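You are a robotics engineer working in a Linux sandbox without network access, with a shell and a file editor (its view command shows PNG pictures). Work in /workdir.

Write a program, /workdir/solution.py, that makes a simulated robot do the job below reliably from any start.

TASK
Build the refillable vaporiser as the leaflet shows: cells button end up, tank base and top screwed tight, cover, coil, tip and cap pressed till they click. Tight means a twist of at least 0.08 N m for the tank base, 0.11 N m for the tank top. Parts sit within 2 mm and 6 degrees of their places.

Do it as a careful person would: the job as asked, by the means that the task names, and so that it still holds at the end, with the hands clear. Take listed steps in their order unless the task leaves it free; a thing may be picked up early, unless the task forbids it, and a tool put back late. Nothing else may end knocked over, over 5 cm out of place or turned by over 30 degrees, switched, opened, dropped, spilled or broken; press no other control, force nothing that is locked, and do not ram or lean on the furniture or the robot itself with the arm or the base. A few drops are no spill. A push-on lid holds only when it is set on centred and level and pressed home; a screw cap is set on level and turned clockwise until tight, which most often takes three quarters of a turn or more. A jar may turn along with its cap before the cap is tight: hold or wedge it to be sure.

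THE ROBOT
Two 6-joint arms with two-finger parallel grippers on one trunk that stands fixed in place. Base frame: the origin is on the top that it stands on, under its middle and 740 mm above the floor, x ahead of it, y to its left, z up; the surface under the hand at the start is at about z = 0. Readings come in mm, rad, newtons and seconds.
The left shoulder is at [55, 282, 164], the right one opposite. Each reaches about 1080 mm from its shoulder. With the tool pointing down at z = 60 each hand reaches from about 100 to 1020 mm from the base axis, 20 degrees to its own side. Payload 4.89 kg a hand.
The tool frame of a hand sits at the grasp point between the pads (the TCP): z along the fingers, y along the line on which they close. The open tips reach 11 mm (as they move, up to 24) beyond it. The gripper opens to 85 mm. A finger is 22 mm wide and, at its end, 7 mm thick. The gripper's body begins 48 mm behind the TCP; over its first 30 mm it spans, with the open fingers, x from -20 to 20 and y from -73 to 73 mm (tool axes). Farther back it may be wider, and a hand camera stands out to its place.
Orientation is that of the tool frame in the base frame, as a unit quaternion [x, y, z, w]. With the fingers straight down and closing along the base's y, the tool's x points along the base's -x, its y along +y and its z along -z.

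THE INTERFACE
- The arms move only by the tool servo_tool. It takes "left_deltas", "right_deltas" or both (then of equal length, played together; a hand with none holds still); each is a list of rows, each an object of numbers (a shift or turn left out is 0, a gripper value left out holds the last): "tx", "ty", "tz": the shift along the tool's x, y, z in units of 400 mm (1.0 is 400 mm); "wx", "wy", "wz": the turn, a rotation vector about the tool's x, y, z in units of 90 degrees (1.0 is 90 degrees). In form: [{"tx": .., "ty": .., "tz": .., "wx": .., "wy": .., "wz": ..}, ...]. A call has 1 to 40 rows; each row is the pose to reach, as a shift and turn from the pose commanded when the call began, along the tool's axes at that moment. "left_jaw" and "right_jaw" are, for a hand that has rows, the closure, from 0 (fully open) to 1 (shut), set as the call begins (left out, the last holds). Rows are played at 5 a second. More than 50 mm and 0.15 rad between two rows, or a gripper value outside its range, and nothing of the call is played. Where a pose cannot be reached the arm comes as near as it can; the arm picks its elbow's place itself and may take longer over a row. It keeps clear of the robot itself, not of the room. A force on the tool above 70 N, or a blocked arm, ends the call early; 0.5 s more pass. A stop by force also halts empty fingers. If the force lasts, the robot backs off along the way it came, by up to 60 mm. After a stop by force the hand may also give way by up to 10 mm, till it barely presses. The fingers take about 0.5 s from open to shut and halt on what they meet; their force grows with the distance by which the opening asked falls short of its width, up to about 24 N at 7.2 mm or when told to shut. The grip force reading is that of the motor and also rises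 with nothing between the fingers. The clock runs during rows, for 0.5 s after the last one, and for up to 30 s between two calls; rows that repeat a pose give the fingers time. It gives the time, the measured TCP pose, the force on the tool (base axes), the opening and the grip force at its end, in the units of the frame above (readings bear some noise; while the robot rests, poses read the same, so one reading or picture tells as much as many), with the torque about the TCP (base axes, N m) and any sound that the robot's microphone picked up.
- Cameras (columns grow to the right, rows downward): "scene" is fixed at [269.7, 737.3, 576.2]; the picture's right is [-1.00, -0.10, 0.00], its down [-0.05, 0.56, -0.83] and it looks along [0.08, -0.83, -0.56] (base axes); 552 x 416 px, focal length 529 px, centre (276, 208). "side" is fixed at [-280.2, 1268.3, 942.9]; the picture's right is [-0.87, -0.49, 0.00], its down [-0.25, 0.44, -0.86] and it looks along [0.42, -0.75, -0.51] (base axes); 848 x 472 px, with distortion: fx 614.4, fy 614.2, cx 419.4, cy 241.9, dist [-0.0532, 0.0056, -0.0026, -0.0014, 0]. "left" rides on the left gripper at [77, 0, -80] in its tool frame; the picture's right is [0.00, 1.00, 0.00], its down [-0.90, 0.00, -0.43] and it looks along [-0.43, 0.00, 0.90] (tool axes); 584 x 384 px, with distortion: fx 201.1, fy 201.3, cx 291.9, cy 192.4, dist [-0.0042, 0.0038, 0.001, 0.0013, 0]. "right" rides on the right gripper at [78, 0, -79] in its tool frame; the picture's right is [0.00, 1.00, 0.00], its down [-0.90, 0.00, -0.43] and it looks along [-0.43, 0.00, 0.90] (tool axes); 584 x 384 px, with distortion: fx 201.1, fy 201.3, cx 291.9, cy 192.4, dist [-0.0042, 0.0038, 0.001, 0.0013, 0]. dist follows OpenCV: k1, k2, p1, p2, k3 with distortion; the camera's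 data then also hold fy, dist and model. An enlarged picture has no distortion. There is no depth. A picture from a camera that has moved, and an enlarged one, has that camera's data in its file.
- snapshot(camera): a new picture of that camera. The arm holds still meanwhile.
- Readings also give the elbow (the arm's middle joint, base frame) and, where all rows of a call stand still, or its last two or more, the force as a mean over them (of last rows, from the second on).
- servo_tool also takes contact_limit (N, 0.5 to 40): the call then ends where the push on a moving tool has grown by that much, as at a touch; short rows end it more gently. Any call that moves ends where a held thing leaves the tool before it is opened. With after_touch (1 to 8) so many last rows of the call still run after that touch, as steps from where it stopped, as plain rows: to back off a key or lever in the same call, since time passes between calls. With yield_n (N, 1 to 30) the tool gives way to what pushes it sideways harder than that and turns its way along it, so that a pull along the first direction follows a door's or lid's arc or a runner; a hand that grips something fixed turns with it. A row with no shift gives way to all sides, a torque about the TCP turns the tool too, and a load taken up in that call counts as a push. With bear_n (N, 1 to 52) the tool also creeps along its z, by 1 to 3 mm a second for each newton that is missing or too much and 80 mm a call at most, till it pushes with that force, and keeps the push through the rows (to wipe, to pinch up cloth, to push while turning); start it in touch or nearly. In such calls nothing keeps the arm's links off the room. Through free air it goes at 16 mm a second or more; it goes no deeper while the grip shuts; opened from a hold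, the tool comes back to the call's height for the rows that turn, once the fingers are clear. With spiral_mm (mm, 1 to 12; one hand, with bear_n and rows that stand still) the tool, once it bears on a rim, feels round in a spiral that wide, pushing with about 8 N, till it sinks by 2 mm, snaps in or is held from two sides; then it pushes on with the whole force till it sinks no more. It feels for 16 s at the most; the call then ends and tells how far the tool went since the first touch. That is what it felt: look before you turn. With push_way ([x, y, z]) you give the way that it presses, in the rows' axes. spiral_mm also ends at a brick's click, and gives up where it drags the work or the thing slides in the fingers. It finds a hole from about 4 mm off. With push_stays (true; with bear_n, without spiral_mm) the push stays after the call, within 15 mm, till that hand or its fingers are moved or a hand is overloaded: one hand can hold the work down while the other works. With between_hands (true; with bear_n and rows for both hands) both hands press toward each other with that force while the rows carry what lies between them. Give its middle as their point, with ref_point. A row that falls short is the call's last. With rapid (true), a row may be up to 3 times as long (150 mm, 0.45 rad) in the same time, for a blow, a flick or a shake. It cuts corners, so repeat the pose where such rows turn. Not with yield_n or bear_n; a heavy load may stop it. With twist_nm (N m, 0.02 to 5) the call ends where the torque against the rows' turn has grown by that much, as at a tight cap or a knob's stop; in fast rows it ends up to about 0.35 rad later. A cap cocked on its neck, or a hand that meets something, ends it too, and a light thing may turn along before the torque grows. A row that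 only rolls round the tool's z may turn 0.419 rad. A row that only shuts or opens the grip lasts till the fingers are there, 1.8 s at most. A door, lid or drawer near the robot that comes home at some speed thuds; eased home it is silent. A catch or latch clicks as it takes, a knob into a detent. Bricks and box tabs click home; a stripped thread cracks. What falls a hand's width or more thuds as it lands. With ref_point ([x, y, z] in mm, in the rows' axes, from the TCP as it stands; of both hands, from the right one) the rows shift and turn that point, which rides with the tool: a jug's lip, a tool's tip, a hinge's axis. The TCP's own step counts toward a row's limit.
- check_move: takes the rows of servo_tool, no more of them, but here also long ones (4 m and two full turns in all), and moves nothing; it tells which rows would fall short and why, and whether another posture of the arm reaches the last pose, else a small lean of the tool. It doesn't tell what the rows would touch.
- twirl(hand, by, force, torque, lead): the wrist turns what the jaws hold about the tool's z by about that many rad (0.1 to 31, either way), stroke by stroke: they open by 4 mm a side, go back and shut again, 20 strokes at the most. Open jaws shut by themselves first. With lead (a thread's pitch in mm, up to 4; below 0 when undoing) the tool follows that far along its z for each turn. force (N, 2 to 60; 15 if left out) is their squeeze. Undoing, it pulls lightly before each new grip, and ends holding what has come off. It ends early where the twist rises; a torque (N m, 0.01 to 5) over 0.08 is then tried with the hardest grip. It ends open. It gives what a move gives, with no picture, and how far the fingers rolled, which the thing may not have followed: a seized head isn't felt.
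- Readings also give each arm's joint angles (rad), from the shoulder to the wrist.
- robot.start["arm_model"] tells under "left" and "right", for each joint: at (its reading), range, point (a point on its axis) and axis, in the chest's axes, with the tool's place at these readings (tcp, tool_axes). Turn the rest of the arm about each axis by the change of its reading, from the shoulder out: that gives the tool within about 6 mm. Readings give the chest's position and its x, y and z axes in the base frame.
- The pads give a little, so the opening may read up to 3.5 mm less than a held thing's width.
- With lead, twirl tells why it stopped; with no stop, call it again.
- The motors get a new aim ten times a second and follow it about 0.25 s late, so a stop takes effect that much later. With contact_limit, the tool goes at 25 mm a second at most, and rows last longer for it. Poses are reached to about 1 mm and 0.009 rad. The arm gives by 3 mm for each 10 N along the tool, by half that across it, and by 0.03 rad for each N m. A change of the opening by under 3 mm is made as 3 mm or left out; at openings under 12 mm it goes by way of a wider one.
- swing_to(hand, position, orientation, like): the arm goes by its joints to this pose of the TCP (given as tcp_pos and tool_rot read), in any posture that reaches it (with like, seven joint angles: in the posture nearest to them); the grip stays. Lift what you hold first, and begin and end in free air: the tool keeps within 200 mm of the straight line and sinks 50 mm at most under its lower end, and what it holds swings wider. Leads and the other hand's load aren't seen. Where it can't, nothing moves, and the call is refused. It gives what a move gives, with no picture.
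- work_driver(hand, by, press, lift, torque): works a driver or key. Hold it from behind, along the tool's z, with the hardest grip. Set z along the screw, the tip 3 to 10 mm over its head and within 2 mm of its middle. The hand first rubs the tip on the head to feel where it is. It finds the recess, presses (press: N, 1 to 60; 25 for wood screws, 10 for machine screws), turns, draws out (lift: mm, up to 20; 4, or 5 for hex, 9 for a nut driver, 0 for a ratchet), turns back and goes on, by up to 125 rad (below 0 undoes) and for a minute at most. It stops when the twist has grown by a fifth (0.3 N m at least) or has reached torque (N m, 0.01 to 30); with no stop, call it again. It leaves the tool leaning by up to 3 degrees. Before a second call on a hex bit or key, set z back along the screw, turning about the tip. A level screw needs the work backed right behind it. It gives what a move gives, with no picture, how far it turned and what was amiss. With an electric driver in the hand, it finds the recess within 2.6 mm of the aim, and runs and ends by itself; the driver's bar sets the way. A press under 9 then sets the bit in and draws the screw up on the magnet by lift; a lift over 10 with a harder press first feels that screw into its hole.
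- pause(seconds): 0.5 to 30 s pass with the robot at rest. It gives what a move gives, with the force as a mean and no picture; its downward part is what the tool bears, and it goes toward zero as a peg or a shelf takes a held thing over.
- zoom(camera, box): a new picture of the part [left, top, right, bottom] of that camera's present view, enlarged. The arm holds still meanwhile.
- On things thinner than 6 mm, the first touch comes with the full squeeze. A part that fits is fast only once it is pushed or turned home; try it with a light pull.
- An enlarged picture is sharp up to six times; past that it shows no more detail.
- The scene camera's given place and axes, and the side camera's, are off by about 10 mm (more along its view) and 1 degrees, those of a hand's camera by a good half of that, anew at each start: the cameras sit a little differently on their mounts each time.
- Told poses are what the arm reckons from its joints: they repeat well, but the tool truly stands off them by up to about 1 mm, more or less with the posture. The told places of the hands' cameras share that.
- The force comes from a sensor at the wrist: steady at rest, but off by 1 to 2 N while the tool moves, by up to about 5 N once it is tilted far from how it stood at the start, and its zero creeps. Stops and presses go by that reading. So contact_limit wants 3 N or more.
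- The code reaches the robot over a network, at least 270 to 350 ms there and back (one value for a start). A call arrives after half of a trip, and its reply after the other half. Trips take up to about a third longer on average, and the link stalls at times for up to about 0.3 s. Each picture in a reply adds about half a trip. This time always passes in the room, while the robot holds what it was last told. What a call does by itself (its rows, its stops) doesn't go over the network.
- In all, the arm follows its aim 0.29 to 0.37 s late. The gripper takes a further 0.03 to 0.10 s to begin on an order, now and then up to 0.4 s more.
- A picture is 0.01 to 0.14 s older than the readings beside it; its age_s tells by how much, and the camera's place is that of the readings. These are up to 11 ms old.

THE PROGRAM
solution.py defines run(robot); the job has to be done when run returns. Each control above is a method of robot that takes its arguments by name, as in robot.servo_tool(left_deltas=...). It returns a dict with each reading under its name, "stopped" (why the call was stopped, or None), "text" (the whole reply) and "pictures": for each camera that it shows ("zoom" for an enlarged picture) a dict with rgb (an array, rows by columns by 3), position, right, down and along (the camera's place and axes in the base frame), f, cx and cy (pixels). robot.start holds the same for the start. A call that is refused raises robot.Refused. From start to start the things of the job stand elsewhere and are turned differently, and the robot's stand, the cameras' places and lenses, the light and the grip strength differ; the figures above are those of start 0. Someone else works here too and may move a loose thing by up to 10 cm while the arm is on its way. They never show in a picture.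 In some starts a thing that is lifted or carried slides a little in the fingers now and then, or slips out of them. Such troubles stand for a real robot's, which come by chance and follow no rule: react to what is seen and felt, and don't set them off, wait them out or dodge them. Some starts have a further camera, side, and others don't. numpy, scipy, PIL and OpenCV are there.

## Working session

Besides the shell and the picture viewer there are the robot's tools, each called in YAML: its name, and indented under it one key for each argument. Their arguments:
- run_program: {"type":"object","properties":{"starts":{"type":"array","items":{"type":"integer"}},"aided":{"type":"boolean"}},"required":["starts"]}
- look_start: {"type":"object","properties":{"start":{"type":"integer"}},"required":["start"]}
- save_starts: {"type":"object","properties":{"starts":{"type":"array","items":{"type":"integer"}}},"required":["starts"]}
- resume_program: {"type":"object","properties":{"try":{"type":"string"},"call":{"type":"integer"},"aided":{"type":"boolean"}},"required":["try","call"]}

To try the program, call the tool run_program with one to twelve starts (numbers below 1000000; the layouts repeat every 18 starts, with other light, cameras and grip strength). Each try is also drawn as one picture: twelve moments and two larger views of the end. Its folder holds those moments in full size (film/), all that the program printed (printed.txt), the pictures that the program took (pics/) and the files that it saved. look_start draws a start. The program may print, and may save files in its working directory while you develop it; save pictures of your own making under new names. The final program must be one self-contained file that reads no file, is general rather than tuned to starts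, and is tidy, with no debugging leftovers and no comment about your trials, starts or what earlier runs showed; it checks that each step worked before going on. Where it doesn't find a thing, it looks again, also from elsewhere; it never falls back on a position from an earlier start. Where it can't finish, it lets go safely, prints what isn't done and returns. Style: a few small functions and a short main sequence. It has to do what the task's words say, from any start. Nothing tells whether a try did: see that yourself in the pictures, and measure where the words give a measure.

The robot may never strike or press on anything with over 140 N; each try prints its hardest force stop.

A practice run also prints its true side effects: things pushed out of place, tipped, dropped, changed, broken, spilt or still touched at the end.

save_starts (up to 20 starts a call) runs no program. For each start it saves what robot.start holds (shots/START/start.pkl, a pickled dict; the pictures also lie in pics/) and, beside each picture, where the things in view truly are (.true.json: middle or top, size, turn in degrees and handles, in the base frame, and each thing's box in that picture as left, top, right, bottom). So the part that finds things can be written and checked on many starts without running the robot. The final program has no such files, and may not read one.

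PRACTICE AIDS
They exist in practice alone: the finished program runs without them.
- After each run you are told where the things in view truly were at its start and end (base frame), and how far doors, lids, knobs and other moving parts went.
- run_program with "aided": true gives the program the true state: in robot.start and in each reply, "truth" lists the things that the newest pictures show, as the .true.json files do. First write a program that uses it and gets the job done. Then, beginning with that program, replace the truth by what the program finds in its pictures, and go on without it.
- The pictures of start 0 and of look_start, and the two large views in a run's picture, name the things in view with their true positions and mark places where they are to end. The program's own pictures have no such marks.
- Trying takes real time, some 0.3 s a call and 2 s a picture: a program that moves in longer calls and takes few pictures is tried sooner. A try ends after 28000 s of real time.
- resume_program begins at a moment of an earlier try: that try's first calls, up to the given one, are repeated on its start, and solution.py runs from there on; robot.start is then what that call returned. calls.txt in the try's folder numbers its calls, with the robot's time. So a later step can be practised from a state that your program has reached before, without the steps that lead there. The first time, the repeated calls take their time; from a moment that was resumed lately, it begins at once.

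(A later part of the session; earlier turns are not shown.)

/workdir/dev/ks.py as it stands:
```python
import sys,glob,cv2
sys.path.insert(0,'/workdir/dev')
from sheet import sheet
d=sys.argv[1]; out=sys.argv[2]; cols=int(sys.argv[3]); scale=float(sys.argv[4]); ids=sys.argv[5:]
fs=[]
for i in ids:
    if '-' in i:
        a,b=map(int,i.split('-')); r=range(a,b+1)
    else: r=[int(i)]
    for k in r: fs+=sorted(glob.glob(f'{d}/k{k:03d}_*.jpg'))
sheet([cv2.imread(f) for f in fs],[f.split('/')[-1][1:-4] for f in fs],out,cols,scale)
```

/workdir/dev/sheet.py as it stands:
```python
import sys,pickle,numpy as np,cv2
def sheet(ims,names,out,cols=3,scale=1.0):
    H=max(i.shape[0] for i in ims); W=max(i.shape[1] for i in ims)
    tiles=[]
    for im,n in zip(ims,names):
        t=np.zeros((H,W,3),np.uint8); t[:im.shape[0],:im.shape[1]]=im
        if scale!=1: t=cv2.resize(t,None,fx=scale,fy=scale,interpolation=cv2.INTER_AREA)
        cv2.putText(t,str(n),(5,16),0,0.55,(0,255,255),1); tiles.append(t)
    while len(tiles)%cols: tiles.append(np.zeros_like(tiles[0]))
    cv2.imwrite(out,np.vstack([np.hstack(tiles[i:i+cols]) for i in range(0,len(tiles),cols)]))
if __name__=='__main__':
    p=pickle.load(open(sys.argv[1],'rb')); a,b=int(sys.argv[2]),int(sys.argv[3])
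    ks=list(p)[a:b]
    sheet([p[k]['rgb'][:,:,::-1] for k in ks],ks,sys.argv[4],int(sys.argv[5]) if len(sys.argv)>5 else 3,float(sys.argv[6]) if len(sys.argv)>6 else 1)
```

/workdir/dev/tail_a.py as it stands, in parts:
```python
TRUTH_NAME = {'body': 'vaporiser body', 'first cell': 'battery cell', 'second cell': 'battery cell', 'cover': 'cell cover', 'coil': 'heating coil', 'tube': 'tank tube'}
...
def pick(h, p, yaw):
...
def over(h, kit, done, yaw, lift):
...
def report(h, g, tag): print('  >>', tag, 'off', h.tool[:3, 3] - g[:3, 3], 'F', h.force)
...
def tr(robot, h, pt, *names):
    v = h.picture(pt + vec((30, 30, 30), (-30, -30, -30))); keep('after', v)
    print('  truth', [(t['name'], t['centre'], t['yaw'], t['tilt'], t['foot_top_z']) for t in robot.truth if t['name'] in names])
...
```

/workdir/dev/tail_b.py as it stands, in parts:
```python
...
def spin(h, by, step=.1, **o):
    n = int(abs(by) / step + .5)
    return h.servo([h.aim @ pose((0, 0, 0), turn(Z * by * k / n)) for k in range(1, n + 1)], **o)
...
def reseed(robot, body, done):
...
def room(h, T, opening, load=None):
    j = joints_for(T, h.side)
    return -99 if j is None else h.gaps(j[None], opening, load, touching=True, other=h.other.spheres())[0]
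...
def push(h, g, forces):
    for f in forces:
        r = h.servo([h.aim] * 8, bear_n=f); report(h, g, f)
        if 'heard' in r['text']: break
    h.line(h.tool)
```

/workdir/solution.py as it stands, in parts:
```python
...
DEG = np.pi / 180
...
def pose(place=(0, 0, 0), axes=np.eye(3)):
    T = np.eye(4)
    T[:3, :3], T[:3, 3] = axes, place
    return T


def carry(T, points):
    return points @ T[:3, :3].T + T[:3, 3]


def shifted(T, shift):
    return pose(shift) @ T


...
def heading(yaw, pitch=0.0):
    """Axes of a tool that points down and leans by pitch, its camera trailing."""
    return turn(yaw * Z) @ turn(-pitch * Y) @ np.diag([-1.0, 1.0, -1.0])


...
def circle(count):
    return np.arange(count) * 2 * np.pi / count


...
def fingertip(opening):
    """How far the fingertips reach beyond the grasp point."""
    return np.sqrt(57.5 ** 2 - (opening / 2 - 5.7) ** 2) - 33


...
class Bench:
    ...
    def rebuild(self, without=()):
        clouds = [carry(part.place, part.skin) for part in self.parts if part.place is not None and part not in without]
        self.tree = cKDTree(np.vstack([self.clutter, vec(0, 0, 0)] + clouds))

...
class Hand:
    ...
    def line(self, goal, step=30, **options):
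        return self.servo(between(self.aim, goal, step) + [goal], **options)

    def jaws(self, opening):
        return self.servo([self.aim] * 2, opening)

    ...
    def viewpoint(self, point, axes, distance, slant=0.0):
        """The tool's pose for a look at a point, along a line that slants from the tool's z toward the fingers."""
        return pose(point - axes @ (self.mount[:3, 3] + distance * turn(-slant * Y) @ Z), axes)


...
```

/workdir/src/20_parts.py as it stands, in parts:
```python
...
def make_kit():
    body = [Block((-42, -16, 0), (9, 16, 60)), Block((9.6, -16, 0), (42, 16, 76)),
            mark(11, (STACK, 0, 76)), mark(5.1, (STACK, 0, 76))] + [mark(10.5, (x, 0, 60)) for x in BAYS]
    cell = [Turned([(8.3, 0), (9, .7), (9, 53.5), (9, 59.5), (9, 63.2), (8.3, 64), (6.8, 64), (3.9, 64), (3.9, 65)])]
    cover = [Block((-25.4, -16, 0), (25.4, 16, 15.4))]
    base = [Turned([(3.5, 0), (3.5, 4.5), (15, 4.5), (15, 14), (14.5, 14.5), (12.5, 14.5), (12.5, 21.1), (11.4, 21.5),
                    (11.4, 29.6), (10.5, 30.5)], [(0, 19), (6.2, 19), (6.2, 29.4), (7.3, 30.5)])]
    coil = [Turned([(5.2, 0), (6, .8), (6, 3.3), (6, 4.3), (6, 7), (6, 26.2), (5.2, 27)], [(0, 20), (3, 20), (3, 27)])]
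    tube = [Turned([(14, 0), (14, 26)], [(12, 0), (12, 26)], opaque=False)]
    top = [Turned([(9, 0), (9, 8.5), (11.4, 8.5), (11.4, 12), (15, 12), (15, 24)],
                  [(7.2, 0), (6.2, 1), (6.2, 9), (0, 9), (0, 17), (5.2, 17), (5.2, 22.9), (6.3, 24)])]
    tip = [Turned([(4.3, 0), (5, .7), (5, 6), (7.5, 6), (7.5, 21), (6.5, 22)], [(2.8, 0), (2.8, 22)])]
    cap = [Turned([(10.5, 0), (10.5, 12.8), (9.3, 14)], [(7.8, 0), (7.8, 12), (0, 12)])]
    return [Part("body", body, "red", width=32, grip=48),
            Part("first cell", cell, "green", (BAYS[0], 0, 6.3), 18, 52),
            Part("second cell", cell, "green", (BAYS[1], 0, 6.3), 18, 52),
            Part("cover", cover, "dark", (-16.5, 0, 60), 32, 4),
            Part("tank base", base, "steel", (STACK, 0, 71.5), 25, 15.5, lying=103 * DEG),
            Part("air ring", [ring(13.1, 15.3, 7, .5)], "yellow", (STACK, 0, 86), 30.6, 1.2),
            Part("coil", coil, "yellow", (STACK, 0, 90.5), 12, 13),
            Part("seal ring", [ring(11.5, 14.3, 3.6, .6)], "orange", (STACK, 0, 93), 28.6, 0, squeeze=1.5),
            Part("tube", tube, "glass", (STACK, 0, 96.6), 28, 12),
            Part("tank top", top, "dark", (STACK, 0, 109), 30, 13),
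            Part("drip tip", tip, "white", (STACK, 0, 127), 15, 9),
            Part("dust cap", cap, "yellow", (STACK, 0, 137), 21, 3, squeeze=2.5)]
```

resume_program:
  try: "013_start2"
  call: 171
  aided: true

```text
start 2: the program ran to its end; ended at 468 s after 86 calls; force stops 0; side effects: none; picture: runs/014_start2/film.png
truly, at the start (base frame, mm): vaporiser body middle [256.0, 112.0, 38.0], turned -58.0 degrees; battery cell middle [272.0, 200.0, 33.0], turned 115.0 degrees; battery cell middle [408.0, 95.0, 33.0], turned -95.0 degrees; air ring middle [334.0, -79.0, 17.0], turned -90.0 degrees; seal ring middle [334.0, -131.0, 16.0], turned -90.0 degrees; tank tube middle [470.0, 67.0, 13.0], turned -39.0 degrees; cell cover middle [447.0, -12.0, 8.0], turned 94.0 degrees; tank base middle [353.0, -220.0, 15.0], turned -71.0 degrees; heating coil middle [300.0, 27.0, 6.0], turned -60.0 degrees; tank top middle [574.0, -209.0, 12.0], turned -86.0 degrees; drip tip middle [364.0, 141.0, 8.0], turned -123.0 degrees; dust cap middle [274.0, -237.0, 7.0], turned 28.0 degrees; leaflet middle [614.0, 41.0, 133.0], turned -89.0 degrees; dosing plunger middle [384.0, 406.0, 63.0], turned -90.0 degrees; dosing plunger middle [384.0, 450.0, 63.0], turned -90.0 degrees; dosing plunger middle [384.0, 494.0, 63.0], turned -90.0 degrees
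truly, at the end (base frame, mm): vaporiser body middle [266.0, 113.0, 38.0], turned -72.0 degrees; air ring middle [274.0, 89.0, 89.0], turned -152.0 degrees; seal ring middle [274.0, 89.0, 95.0], turned -150.0 degrees; tank tube middle [274.0, 89.0, 110.0], turned -51.0 degrees; cell cover middle [261.0, 129.0, 68.0], turned 108.0 degrees; tank base middle [274.0, 89.0, 87.0], turned -83.0 degrees; heating coil middle [274.0, 89.0, 106.0], turned 50.0 degrees; tank top middle [574.0, -209.0, 12.0], turned -86.0 degrees; drip tip middle [364.0, 141.0, 8.0], turned -123.0 degrees; dust cap middle [274.0, -237.0, 7.0], turned 28.0 degrees; dosing plunger middle [384.0, 406.0, 63.0], turned -90.0 degrees; thumb nut middle [294.0, 415.0, 9.0], turned -90.0 degrees; dosing plunger middle [384.0, 450.0, 63.0], turned -90.0 degrees; leaflet middle [614.0, 41.0, 133.0], turned -89.0 degrees; dosing plunger middle [384.0, 494.0, 63.0], turned -90.0 degrees
.8] F [-0.6, 0.4, -0.3] T [-0.07, -0.07, 0.02] w 36.8 0.0 
   #64 t431.0 l servo4  p [469.0, 63.0, 81.1] F [-0.4, -0.2, -0.1] T [0.01, -0.06, 0.02] w 36.8 0.1 
measure tube [470.  67.   0.] -> [470.04  67.39   0.48] yaw 0.8 0.52 0.62
   #66 t432.9 l servo2 {'left_jaw': 0.529} p [470.4, 67.9, 80.7] F [-0.7, -0.1, -0.1] T [0.02, -0.09, 0.01] w 39.9 0.0 
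   #67 t434.6 l servo4  p [469.6, 67.2, 36.6] F [-0.4, -0.1, -0.3] T [0.02, -0.04, 0.03] w 39.9 0.0 
   settle [ 0.44  0.19 -0.22]
   #68 t436.1 l servo2 {'left_jaw': 0.776} p [469.6, 67.2, 36.7] F [-0.3, -0.1, -0.2] T [0.02, -0.01, 0.04] w 27.9 36.7 
   #69 t438.0 l servo5  p [470.3, 67.7, 81.2] F [0.3, 0.1, -0.8] T [-0.01, 0.06, 0.01] w 27.9 36.2 
   #70 t441.4 l servo12  p [294.1, 17.1, 216.1] F [0.3, -0.2, -0.7] T [0.03, 0.06, 0.0] w 27.9 36.6 
   #72 t443.9 l servo6  p [268.9, 95.8, 195.0] F [0.0, 0.1, -0.4] T [-0.02, 0.0, 0.01] w 27.9 36.3 
measure stack [266.04 113.27   0.26] -> [265.66 113.26  -0.  ] yaw -71.9 0.65 0.65
   #74 t446.4 l servo2  p [274.2, 88.6, 183.5] F [-0.1, 0.4, -0.2] T [-0.07, 0.01, 0.02] w 27.9 36.6 
inhand tube [-0.12  0.   36.22] -> [-1.06  0.15 36.58] [  0.74   0.55 -57.29] 0.47
   #76 t448.4 l servo3  p [274.0, 89.3, 159.4] F [-0.1, -0.1, -0.1] T [0.01, 0.0, 0.02] w 27.9 36.8 
   settle [-0.36 -0.45 -0.59]
   #77 t452.0 l servo16 {'contact_limit': 3} p [274.0, 88.9, 137.2] F [-0.1, -0.3, -0.6] T [0.04, 0.04, 0.02] w 27.9 36.3 stopped in row 14 (left hand): the force on the tool changed by as much as was asked; the commanded pose now lies on the row's line, as far along as the tool got
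  >> down off [0.36 0.05 4.39] F [-0.1 -0.3 -0.6]
   #78 t454.5 l servo8 {'bear_n': 6} p [274.2, 88.8, 133.6] F [-1.0, 0.5, 5.7] T [0.04, 0.06, 0.02] w 27.9 36.3 
  >> 6 off [ 0.56 -0.05  0.79] F [-1.   0.5  5.7]
   #79 t455.8 l servo2  p [274.2, 88.8, 133.6] F [-0.5, -0.1, 2.9] T [0.04, 0.04, 0.03] w 27.9 36.4 
   #80 t457.3 l servo2 {'left_jaw': 0.576} p [274.1, 88.9, 132.5] F [-0.2, -0.8, -0.1] T [0.1, -0.02, 0.03] w 35.9 0.1 
   #81 t459.0 l servo4  p [273.7, 89.0, 177.1] F [-0.3, 0.6, -1.0] T [-0.1, -0.01, 0.0] w 35.9 0.0 
  truth [('vaporiser body', [266.0, 113.0, 38.0], -72.0, 0, [0.0, 76.0]), ('tank tube', [274.0, 89.0, 110.0], -51.0, 0, [97.0, 123.0])]
   #83 t463.2 l servo14 {'left_jaw': 0.0} p [191.1, 75.0, 152.0] F [-3.0, -0.2, 0.1] T [0.05, -0.33, 0.04] w 85.3 0.1 
   #85 t467.5 l servo14 {'left_jaw': 0.0} p [259.3, 123.7, 202.1] F [-1.0, 1.7, -1.1] T [-0.26, -0.16, 0.01] w 85.3 0.0
```

```bash
cd /workdir && head -72 runs/014_start2/printed.txt | cut -c1-230; ls runs/014_start2 | grep ^k | tr '\n' ' '; python3 dev/ks.py runs/014_start2 pics/a.png 4 .75 0 2 3 4 5 6 8 9 10 11 12 18 19 23 25 26
```

```text
   #1 t321.7 l servo7  p [334.3, -38.1, 79.1] F [0.2, -0.1, -0.5] T [0.0, 0.05, 0.03] w 39.3 0.2 
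   #3 t324.0 l servo4  p [299.0, 22.8, 60.9] F [0.2, 0.0, -0.5] T [0.02, 0.03, 0.02] w 38.9 0.0 
measure coil [311.69  33.75   6.  ] -> [311.92  33.58   6.71] yaw -149.3 0.5 0.71
[(np.float64(11.510707459073735), 1), (np.float64(7.274847760404938), -1)]
   #5 t329.4 l servo19 {'left_jaw': 0.741} p [291.0, 22.2, 71.5] F [-2.8, -1.6, 0.6] T [0.18, -0.25, 0.07] w 22.1 0.0 
   #6 t332.3 l servo6 {'contact_limit': 5} p [291.4, 22.1, 26.9] F [-2.5, -1.7, 0.4] T [0.19, -0.25, 0.09] w 22.1 0.2 
   #7 t333.8 l servo2 {'left_jaw': 0.965} p [291.4, 22.1, 26.9] F [-2.4, -1.6, 0.7] T [0.16, -0.21, 0.09] w 12.0 37.1 
   #8 t335.7 l servo5  p [291.1, 22.1, 71.8] F [-2.9, -1.5, 0.1] T [0.18, -0.31, 0.04] w 12.0 37.6 
inhand coil [-7.69  0.   30.02] -> [-7.18  0.26 28.95] [ 46.86   0.5  -32.96] 0.75
[-79, -51, 12, -10, 2, -99, -27, -2, -7, 2, -1, -52]
upright? [-0.  0.  1.] [410.09  27.48  23.52]
   #10 t341.4 l servo21  p [409.7, 27.3, 48.4] F [-0.5, 6.8, -3.4] T [-0.92, 0.16, 0.42] w 12.0 37.1 
inhand coil [-7.69  0.   30.02] -> [-7.13  0.22 28.83] [ 46.9    0.58 -32.91] 0.77
   #12 t343.6 l servo4  p [410.0, 27.3, 27.7] F [-0.2, 6.6, -3.2] T [-0.88, 0.17, 0.37] w 12.0 37.2 
   #13 t345.9 l servo9 {'contact_limit': 3} p [409.8, 27.3, 23.6] F [0.3, 6.5, -2.6] T [-0.87, 0.21, 0.33] w 12.0 37.0 stopped in row 7 (left hand): the force on the tool changed by as much as was asked; the commanded pose now lie
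  >> stand off [-0.29 -0.18  0.08] F [ 0.3  6.5 -2.6]
   #14 t347.4 l servo2 {'left_jaw': 0.741} p [409.8, 27.3, 23.5] F [0.2, 6.8, -3.0] T [-0.88, 0.19, 0.35] w 22.5 0.1 
   #15 t349.5 l servo6  p [410.3, 28.0, 73.4] F [0.2, 6.9, -4.1] T [-0.99, 0.26, 0.33] w 22.5 0.0 
  truth [('heating coil', [399.0, 10.0, 14.0], 61.0, 0, [0.0, 27.0])]
   #17 t355.4 l servo22  p [434.2, -55.6, 98.8] F [0.2, 0.0, 0.1] T [-0.01, 0.04, 0.02] w 22.5 0.0 
   #19 t357.8 l servo5  p [398.8, 5.5, 82.7] F [-0.2, 0.2, -0.5] T [-0.03, -0.03, 0.02] w 22.5 0.1 
measure coil [399.75   9.75   0.  ] -> [399.87   9.56   0.98] yaw -0.0 0.49 0.79
   #21 t359.6 l servo2 {'left_jaw': 0.718} p [399.6, 9.5, 82.8] F [-0.3, 0.1, -0.8] T [-0.01, -0.04, 0.01] w 22.5 0.0 
   #22 t361.4 l servo4  p [400.5, 9.5, 38.0] F [-0.5, 0.8, -0.5] T [-0.11, -0.06, 0.03] w 22.5 0.1 
   settle [-0.63  0.06  0.48]
   #23 t362.9 l servo2 {'left_jaw': 0.965} p [400.5, 9.5, 38.1] F [-0.5, 0.5, -0.3] T [-0.09, -0.03, 0.03] w 12.0 34.4 
   #24 t364.7 l servo5  p [399.6, 9.1, 83.6] F [0.1, 0.3, -0.8] T [-0.04, 0.02, 0.01] w 12.0 35.2 
   #25 t367.1 l servo7  p [293.9, 19.1, 199.5] F [0.2, 0.4, -0.9] T [-0.05, 0.05, 0.02] w 12.0 35.2 
   #27 t369.7 l servo6  p [268.9, 96.8, 178.8] F [0.0, 0.1, -0.3] T [-0.02, 0.0, 0.02] w 11.5 34.3 
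measure stack [266. 114.   0.] -> [265.91 113.79   0.69] yaw -72.6 0.63 0.68
   #29 t372.0 l servo2  p [273.4, 89.1, 167.9] F [-0.7, 0.2, -0.6] T [-0.03, -0.07, 0.02] w 11.5 34.4 
inhand coil [ 0.24  0.   37.12] -> [ 0.51  0.14 36.48] [  0.06   1.09 -57.29] 0.82
   #31 t374.0 l servo3  p [273.4, 89.2, 143.1] F [-0.2, 0.0, 0.0] T [-0.01, -0.01, 0.02] w 11.5 35.1 
   settle [ 0.3  -0.26  0.21]
   #32 t376.5 l servo10 {'contact_limit': 4} p [273.5, 89.3, 131.4] F [-0.3, -0.2, 0.2] T [0.02, -0.03, 0.02] w 11.5 35.3 stopped in row 9 (left hand): the force on the tool changed by as much as was asked; the commanded pose now 
  >> down off [-0.2   0.36  3.09] F [-0.3 -0.2  0.2]
   #33 t379.0 l servo8 {'bear_n': 8} p [273.8, 89.0, 131.1] F [-1.6, 1.1, 8.1] T [0.07, 0.06, 0.02] w 11.5 34.3 
  >> 8 off [0.1  0.06 2.79] F [-1.6  1.1  8.1]
   #34 t381.6 l servo8 {'bear_n': 14} p [274.0, 88.7, 130.0] F [-3.5, 3.0, 13.7] T [-0.01, 0.01, 0.02] w 11.5 34.6 heard: snap
  >> 14 off [ 0.3  -0.24  1.69] F [-3.5  3.  13.7]
   #35 t382.9 l servo2  p [273.9, 88.8, 130.0] F [-1.7, 1.5, 3.3] T [-0.09, -0.07, 0.05] w 11.5 34.5 
   #36 t384.4 l servo2 {'left_jaw': 0.765} p [274.1, 88.8, 128.9] F [-1.0, 0.2, 0.1] T [-0.04, -0.13, 0.03] w 20.8 0.1 
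   #37 t386.1 l servo4  p [273.9, 89.0, 173.1] F [-0.1, 0.7, -0.9] T [-0.12, 0.0, 0.01] w 20.8 0.0 
  truth [('vaporiser body', [266.0, 114.0, 38.0], -72.0, 0, [0.0, 76.0]), ('heating coil', [274.0, 89.0, 106.0], 50.0, 0, [92.0, 119.0])]
   #39 t390.3 l servo14 {'left_jaw': 0.0} p [191.9, 75.2, 153.2] F [-2.8, 0.1, -0.3] T [0.03, -0.34, -0.01] w 85.3 0.0 
   #41 t394.6 l servo14 {'left_jaw': 0.0} p [259.4, 124.3, 202.6] F [-0.1, 2.4, -1.5] T [-0.39, -0.02, -0.04] w 85.3 0.0 
   #43 t398.5 l servo12  p [405.7, -146.7, 89.5] F [-0.1, 0.4, -0.3] T [-0.06, 0.01, 0.02] w 85.3 0.1 
   #45 t400.9 l servo5  p [336.9, -134.3, 72.2] F [-0.2, 0.1, -0.3] T [-0.02, 0.0, 0.03] w 85.3 0.1 
measure seal ring [ 334. -131.   14.] -> [ 334.15 -130.79   14.85] yaw -90.1 0.75 0.52
   #47 t403.4 l servo2 {'left_jaw': 0.522} p [333.8, -131.1, 72.3] F [-0.3, 0.2, -0.1] T [-0.02, -0.03, 0.02] w 40.7 0.1 
   #48 t405.1 l servo4  p [333.8, -130.4, 38.7] F [-0.1, -0.1, 0.0] T [0.01, 0.01, 0.04] w 40.7 0.0 
   settle [ 0.35 -0.39  0.01]
   #49 t406.6 l servo2 {'left_jaw': 0.681} p [333.8, -130.4, 38.8] F [-0.3, -0.1, 0.3] T [-0.03, 0.03, 0.03] w 27.9 4.2 
   #50 t408.5 l servo5  p [333.9, -131.0, 84.0] F [-0.2, 0.4, -0.6] T [-0.05, 0.0, 0.0] w 27.9 3.8 
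   #51 t411.5 l servo10  p [293.4, 18.8, 215.5] F [-0.5, 0.1, -0.1] T [-0.02, -0.06, 0.02] w 27.9 4.1 
   #53 t414.1 l servo6  p [267.6, 96.7, 195.0] F [0.0, 0.0, -0.3] T [0.0, 0.01, 0.01] w 27.9 3.6 
measure stack [265.91 113.79   0.69] -> [266.04 113.27   0.26] yaw -72.3 0.64 0.67
   #55 t416.5 l servo2  p [273.7, 89.4, 171.6] F [-0.9, 0.3, -0.2] T [-0.04, -0.12, 0.03] w 27.9 3.7 
inhand seal ring [-0.51  0.   23.95] -> [-0.21  0.43 22.85] [ -1.76   0.31 -57.27] 0.71
   #57 t418.5 l servo3  p [273.6, 89.4, 147.2] F [-0.2, 0.0, -0.1] T [0.01, 0.0, 0.03] w 27.9 4.2 
   settle [ 0.14 -0.22  0.01]
   #58 t422.2 l servo17 {'contact_limit': 3} p [273.6, 89.3, 121.4] F [-0.4, 0.1, -0.1] T [-0.03, -0.01, 0.03] w 27.9 4.5 stopped in row 15 (left hand): the force on the tool changed by as much as was asked; the commanded pose now
  >> down off [-0.14  0.12  4.19] F [-0.4  0.1 -0.1]
   #59 t423.7 l servo2 {'left_jaw': 0.569} p [273.7, 89.3, 121.5] F [0.1, 0.2, 0.0] T [-0.03, 0.03, 0.03] w 36.8 0.1 
   #60 t425.7 l servo5  p [273.6, 89.5, 166.7] F [-0.2, 0.3, -1.0] T [-0.04, -0.01, 0.01] w 36.8 0.1 
  truth [('vaporiser body', [266.0, 114.0, 38.0], -72.0, 0, [0.0, 76.0]), ('seal ring', [274.0, 89.0, 99.0], -152.0, 9, [94.0, 103.0])]
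   #62 t428.8 l servo9  p [505.0, 1.3, 98.8] F [-0.6, 0.4, -0.3] T [-0.07, -0.07, 0.02] w 36.8 0.0 
   #64 t431.0 l servo4  p [469.0, 63.0, 81.1] F [-0.4, -0.2, -0.1] T [0.01, -0.06, 0.02] w 36.8 0.1 
measure tube [470.  67.   0.] -> [470.04  67.39   0.48] yaw 0.8 0.52 0.62
   #66 t432.9 l servo2 {'left_jaw': 0.529} p [470.4, 67.9, 80.7] F [-0.7, -0.1, -0.1] T [0.02, -0.09, 0.01] w 39.9 0.0 
   #67 t434.6 l servo4  p [469.6, 67.2, 36.6] F [-0.4, -0.1, -0.3] T [0.02, -0.04, 0.03] w 39.9 0.0 
   settle [ 0.44  0.19 -0.22]
k000_coil.jpg k001_coil.jpg k002_hand_coil.jpg k003_hand_coil.jpg k004_after.jpg k005_coil.jpg k006_coil.jpg k007_stack.jpg k008_stack.jpg k009_hand_coil.jpg k010_after.jpg k011_side.jpg k012_side.jpg k013_seal_ring.jpg k014_seal_ring.jpg k015_stack.jpg k016_stack.jpg k017_hand_seal_ring.jpg k018_after.jpg k019_tube.jpg k020_tube.jpg k021_stack.jpg k022_stack.jpg k023_hand_tube.jpg k024_after.jpg k025_side.jpg k026_side.jpg 
```

View /workdir/pics/a.png

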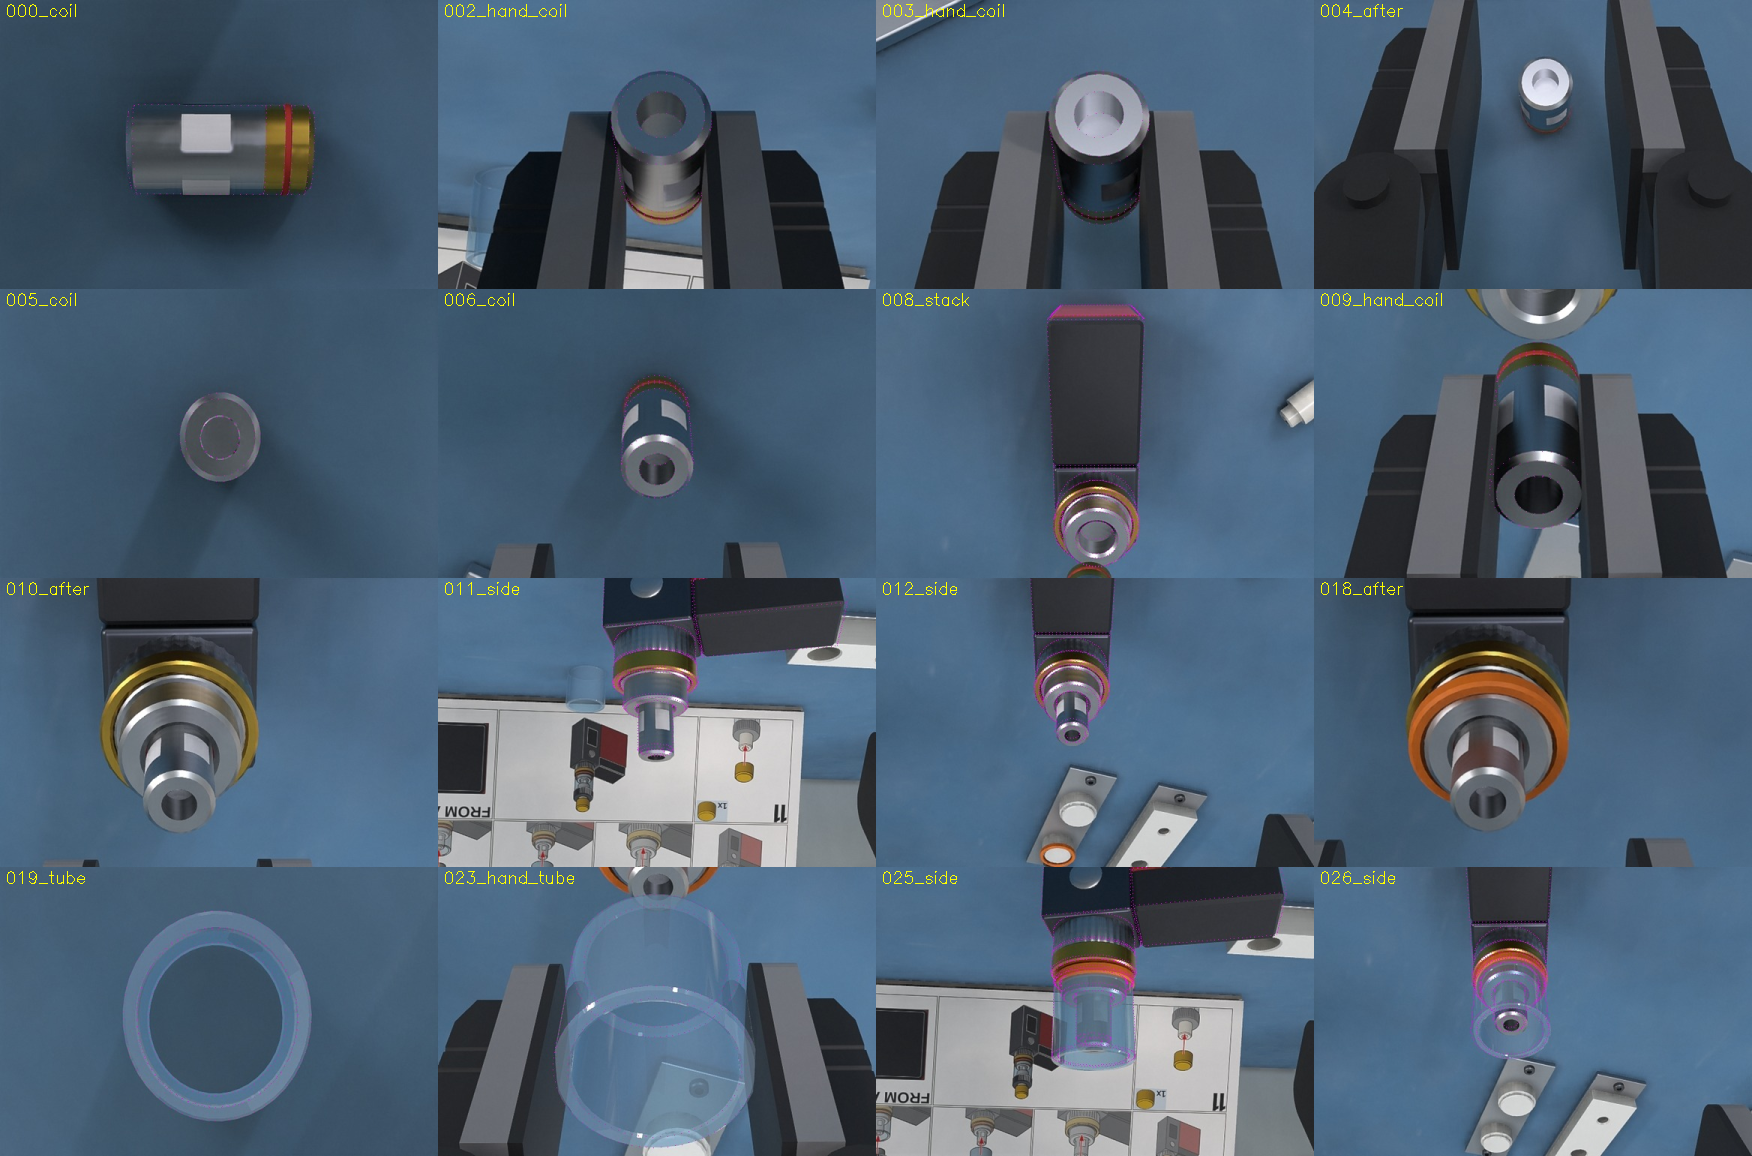

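```bash
cd /workdir && sed -i 's/(STACK, 0, 90.5)/(STACK, 0, 92)/' src/20_parts.py
cat >> dev/tail_b.py <<'EOF'
def tamp(h, kit, p, opening, forces):
    g = pose(carry(kit['body'].place, p.seat + Z * (p.height + fingertip(opening))), h.aim[:3, :3])
    h.line(shifted(g, 12 * Z), 15, opening=opening); h.line(shifted(g, -3 * Z), 2, contact_limit=4); report(h, g, 'tamp touch')
    push(h, g, forces); report(h, g, 'tamped'); h.line(shifted(g, 40 * Z))
def bestyaw(h, p):
    h.bench.rebuild([p]); c = [(min(room(h, pose(carry(p.place, Z * (p.grip + fingertip(p.width))), heading(y)), p.width + 12), room(h, h.viewpoint(carry(p.place, Z * p.height), heading(y), 150), 45)), y) for y in circle(24)]
    print([round(x[0]) for x in c]); return max(c, key=lambda x: x[0])[1]
EOF
cat > dev/x3.py <<'EOF'
def go(robot):
    done = ['first cell', 'second cell', 'cover', 'tank base', 'air ring', 'coil', 'seal ring', 'tube']
    bench, kit, h, R = reseed(robot, (266, 113, -72), done); yaw = -72 * DEG
    def T(n): tr(robot, h, carry(kit['body'].place, kit[n].seat), TRUTH_NAME.get(n, n), 'vaporiser body')
    h.jaws(42)
    pick(h, kit['tank top'], bestyaw(h, kit['tank top']))
    g = over(h, kit, done, yaw, 20)
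    print(h.joints)
    spin(h, h.joints[5] - 2.8, .4)
    h.line(shifted(h.aim, -22 * Z), 2, contact_limit=4); report(h, g, 'down'); T('tank top')
    for k in range(5):
        for i in range(4):
            r = spin(h, 1.4, .14, bear_n=8, twist_nm=.07); report(h, g, 'spin'); T('tank top')
            if r['stopped']: return
        h.line(h.tool); h.jaws(40); spin(h, h.joints[5] - 2.8, .4); h.jaws(20)
EOF
cat src/*.py dev/dbg.py dev/tail_a.py dev/tail_b.py dev/x3.py > solution.py
```

```text
(no output)
```

resume_program:
  try: "014_start2"
  call: 257
  aided: true

```text
start 2: the program ran to its end; ended at 598 s after 71 calls; force stops 0; side effects: w tank top is still touched; picture: runs/015_start2/film.png
truly, at the start (base frame, mm): vaporiser body middle [256.0, 112.0, 38.0], turned -58.0 degrees; battery cell middle [272.0, 200.0, 33.0], turned 115.0 degrees; battery cell middle [408.0, 95.0, 33.0], turned -95.0 degrees; air ring middle [334.0, -79.0, 17.0], turned -90.0 degrees; seal ring middle [334.0, -131.0, 16.0], turned -90.0 degrees; tank tube middle [470.0, 67.0, 13.0], turned -39.0 degrees; cell cover middle [447.0, -12.0, 8.0], turned 94.0 degrees; tank base middle [353.0, -220.0, 15.0], turned -71.0 degrees; heating coil middle [300.0, 27.0, 6.0], turned -60.0 degrees; tank top middle [574.0, -209.0, 12.0], turned -86.0 degrees; drip tip middle [364.0, 141.0, 8.0], turned -123.0 degrees; dust cap middle [274.0, -237.0, 7.0], turned 28.0 degrees; leaflet middle [614.0, 41.0, 133.0], turned -89.0 degrees; dosing plunger middle [384.0, 406.0, 63.0], turned -90.0 degrees; dosing plunger middle [384.0, 450.0, 63.0], turned -90.0 degrees; dosing plunger middle [384.0, 494.0, 63.0], turned -90.0 degrees
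truly, at the end (base frame, mm): vaporiser body middle [267.0, 113.0, 38.0], turned -74.0 degrees; air ring middle [274.0, 88.0, 89.0], turned -154.0 degrees; seal ring middle [274.0, 89.0, 95.0], turned -153.0 degrees; tank tube middle [274.0, 88.0, 110.0], turned -63.0 degrees; cell cover middle [262.0, 128.0, 68.0], turned 106.0 degrees; tank base middle [274.0, 88.0, 87.0], turned -85.0 degrees; heating coil middle [274.0, 88.0, 106.0], turned 48.0 degrees; tank top middle [274.0, 88.0, 123.0], turned 95.0 degrees; drip tip middle [364.0, 141.0, 8.0], turned -123.0 degrees; dust cap middle [274.0, -237.0, 7.0], turned 28.0 degrees; leaflet middle [612.0, 43.0, 133.0], turned -90.0 degrees; dosing plunger middle [384.0, 406.0, 63.0], turned -90.0 degrees; thumb nut middle [294.0, 415.0, 9.0], turned -90.0 degrees; dosing plunger middle [384.0, 450.0, 63.0], turned -90.0 degrees; dosing plunger middle [384.0, 494.0, 63.0], turned -90.0 degrees
0.02, 0.02] w 30.0 40.9 
   #56 t571.6 l servo10 {'bear_n': 8, 'twist_nm': 0.07} p [274.0, 88.4, 147.8] F [-1.6, 1.1, 8.4] T [0.08, 0.03, 0.03] w 30.0 40.9 
  >> spin off [ 0.2  -0.43  1.74] F [-1.6  1.1  8.4]
  truth [('vaporiser body', [267.0, 113.0, 38.0], -73.0, 0, [0.0, 76.0]), ('tank top', [274.0, 88.0, 124.0], 135.0, 0, [112.0, 136.0])]
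   #58 t575.0 l servo10 {'bear_n': 8, 'twist_nm': 0.07} p [273.9, 88.5, 147.6] F [0.0, -1.6, 7.7] T [0.01, 0.08, 0.03] w 30.0 40.7 
  >> spin off [ 0.1  -0.33  1.54] F [ 0.  -1.6  7.7]
  truth [('vaporiser body', [267.0, 113.0, 38.0], -73.0, 0, [0.0, 76.0]), ('tank top', [274.0, 88.0, 124.0], 54.0, 0, [112.0, 136.0])]
   #60 t578.8 l servo10 {'bear_n': 8, 'twist_nm': 0.07} p [274.0, 88.4, 147.6] F [0.0, -1.9, 7.8] T [0.02, 0.07, 0.03] w 30.0 40.7 
  >> spin off [ 0.2  -0.43  1.54] F [ 0.  -1.9  7.8]
  truth [('vaporiser body', [267.0, 113.0, 38.0], -73.0, 0, [0.0, 76.0]), ('tank top', [274.0, 88.0, 124.0], -26.0, 0, [112.0, 136.0])]
   #62 t582.1 l servo10 {'bear_n': 8, 'twist_nm': 0.07} p [274.0, 88.4, 147.3] F [-0.6, -1.6, 8.0] T [0.03, 0.02, 0.03] w 30.0 40.5 
  >> spin off [ 0.2  -0.43  1.24] F [-0.6 -1.6  8. ]
  truth [('vaporiser body', [267.0, 113.0, 38.0], -73.0, 0, [0.0, 76.0]), ('tank top', [274.0, 89.0, 123.0], -106.0, 0, [111.0, 135.0])]
   #64 t583.9 l servo2  p [274.0, 88.3, 147.3] F [-0.8, 0.2, 2.7] T [-0.01, -0.06, 0.03] w 30.0 41.1 
   #65 t585.4 l servo2 {'left_jaw': 0.529} p [274.1, 88.4, 146.2] F [-0.1, 0.2, -0.6] T [-0.03, 0.0, 0.02] w 39.7 0.1 
   #66 t589.1 l servo14  p [273.9, 88.7, 146.3] F [-0.4, 0.2, -0.2] T [-0.03, -0.04, 0.02] w 39.7 0.1 
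   #67 t590.6 l servo2 {'left_jaw': 0.765} p [273.5, 89.0, 146.9] F [0.2, -0.4, -0.2] T [0.03, -0.04, 0.03] w 29.6 39.5 
   #68 t593.5 l servo10 {'bear_n': 8, 'twist_nm': 0.07} p [274.4, 88.5, 146.5] F [0.2, 1.8, 7.8] T [0.05, -0.08, 0.03] w 29.6 39.8 
  >> spin off [ 0.6  -0.33  0.44] F [0.2 1.8 7.8]
  truth [('vaporiser body', [267.0, 113.0, 38.0], -74.0, 0, [0.0, 76.0]), ('tank top', [274.0, 88.0, 123.0], 174.0, 0, [111.0, 135.0])]
   #70 t597.8 l servo10 {'bear_n': 8, 'twist_nm': 0.07} p [274.6, 87.7, 146.5] F [0.7, 0.2, 0.3] T [0.0, -0.07, -0.06] w 29.6 39.5 stopped in row 10 (left hand): the torque grew by the amount asked; the commanded pose is now the measured one
  >> spin off [ 0.8  -1.13  0.44] F [0.7 0.2 0.3]
  truth [('vaporiser body', [267.0, 113.0, 38.0], -74.0, 0, [0.0, 76.0]), ('tank top', [274.0, 88.0, 123.0], 95.0, 0, [111.0, 135.0])]
```

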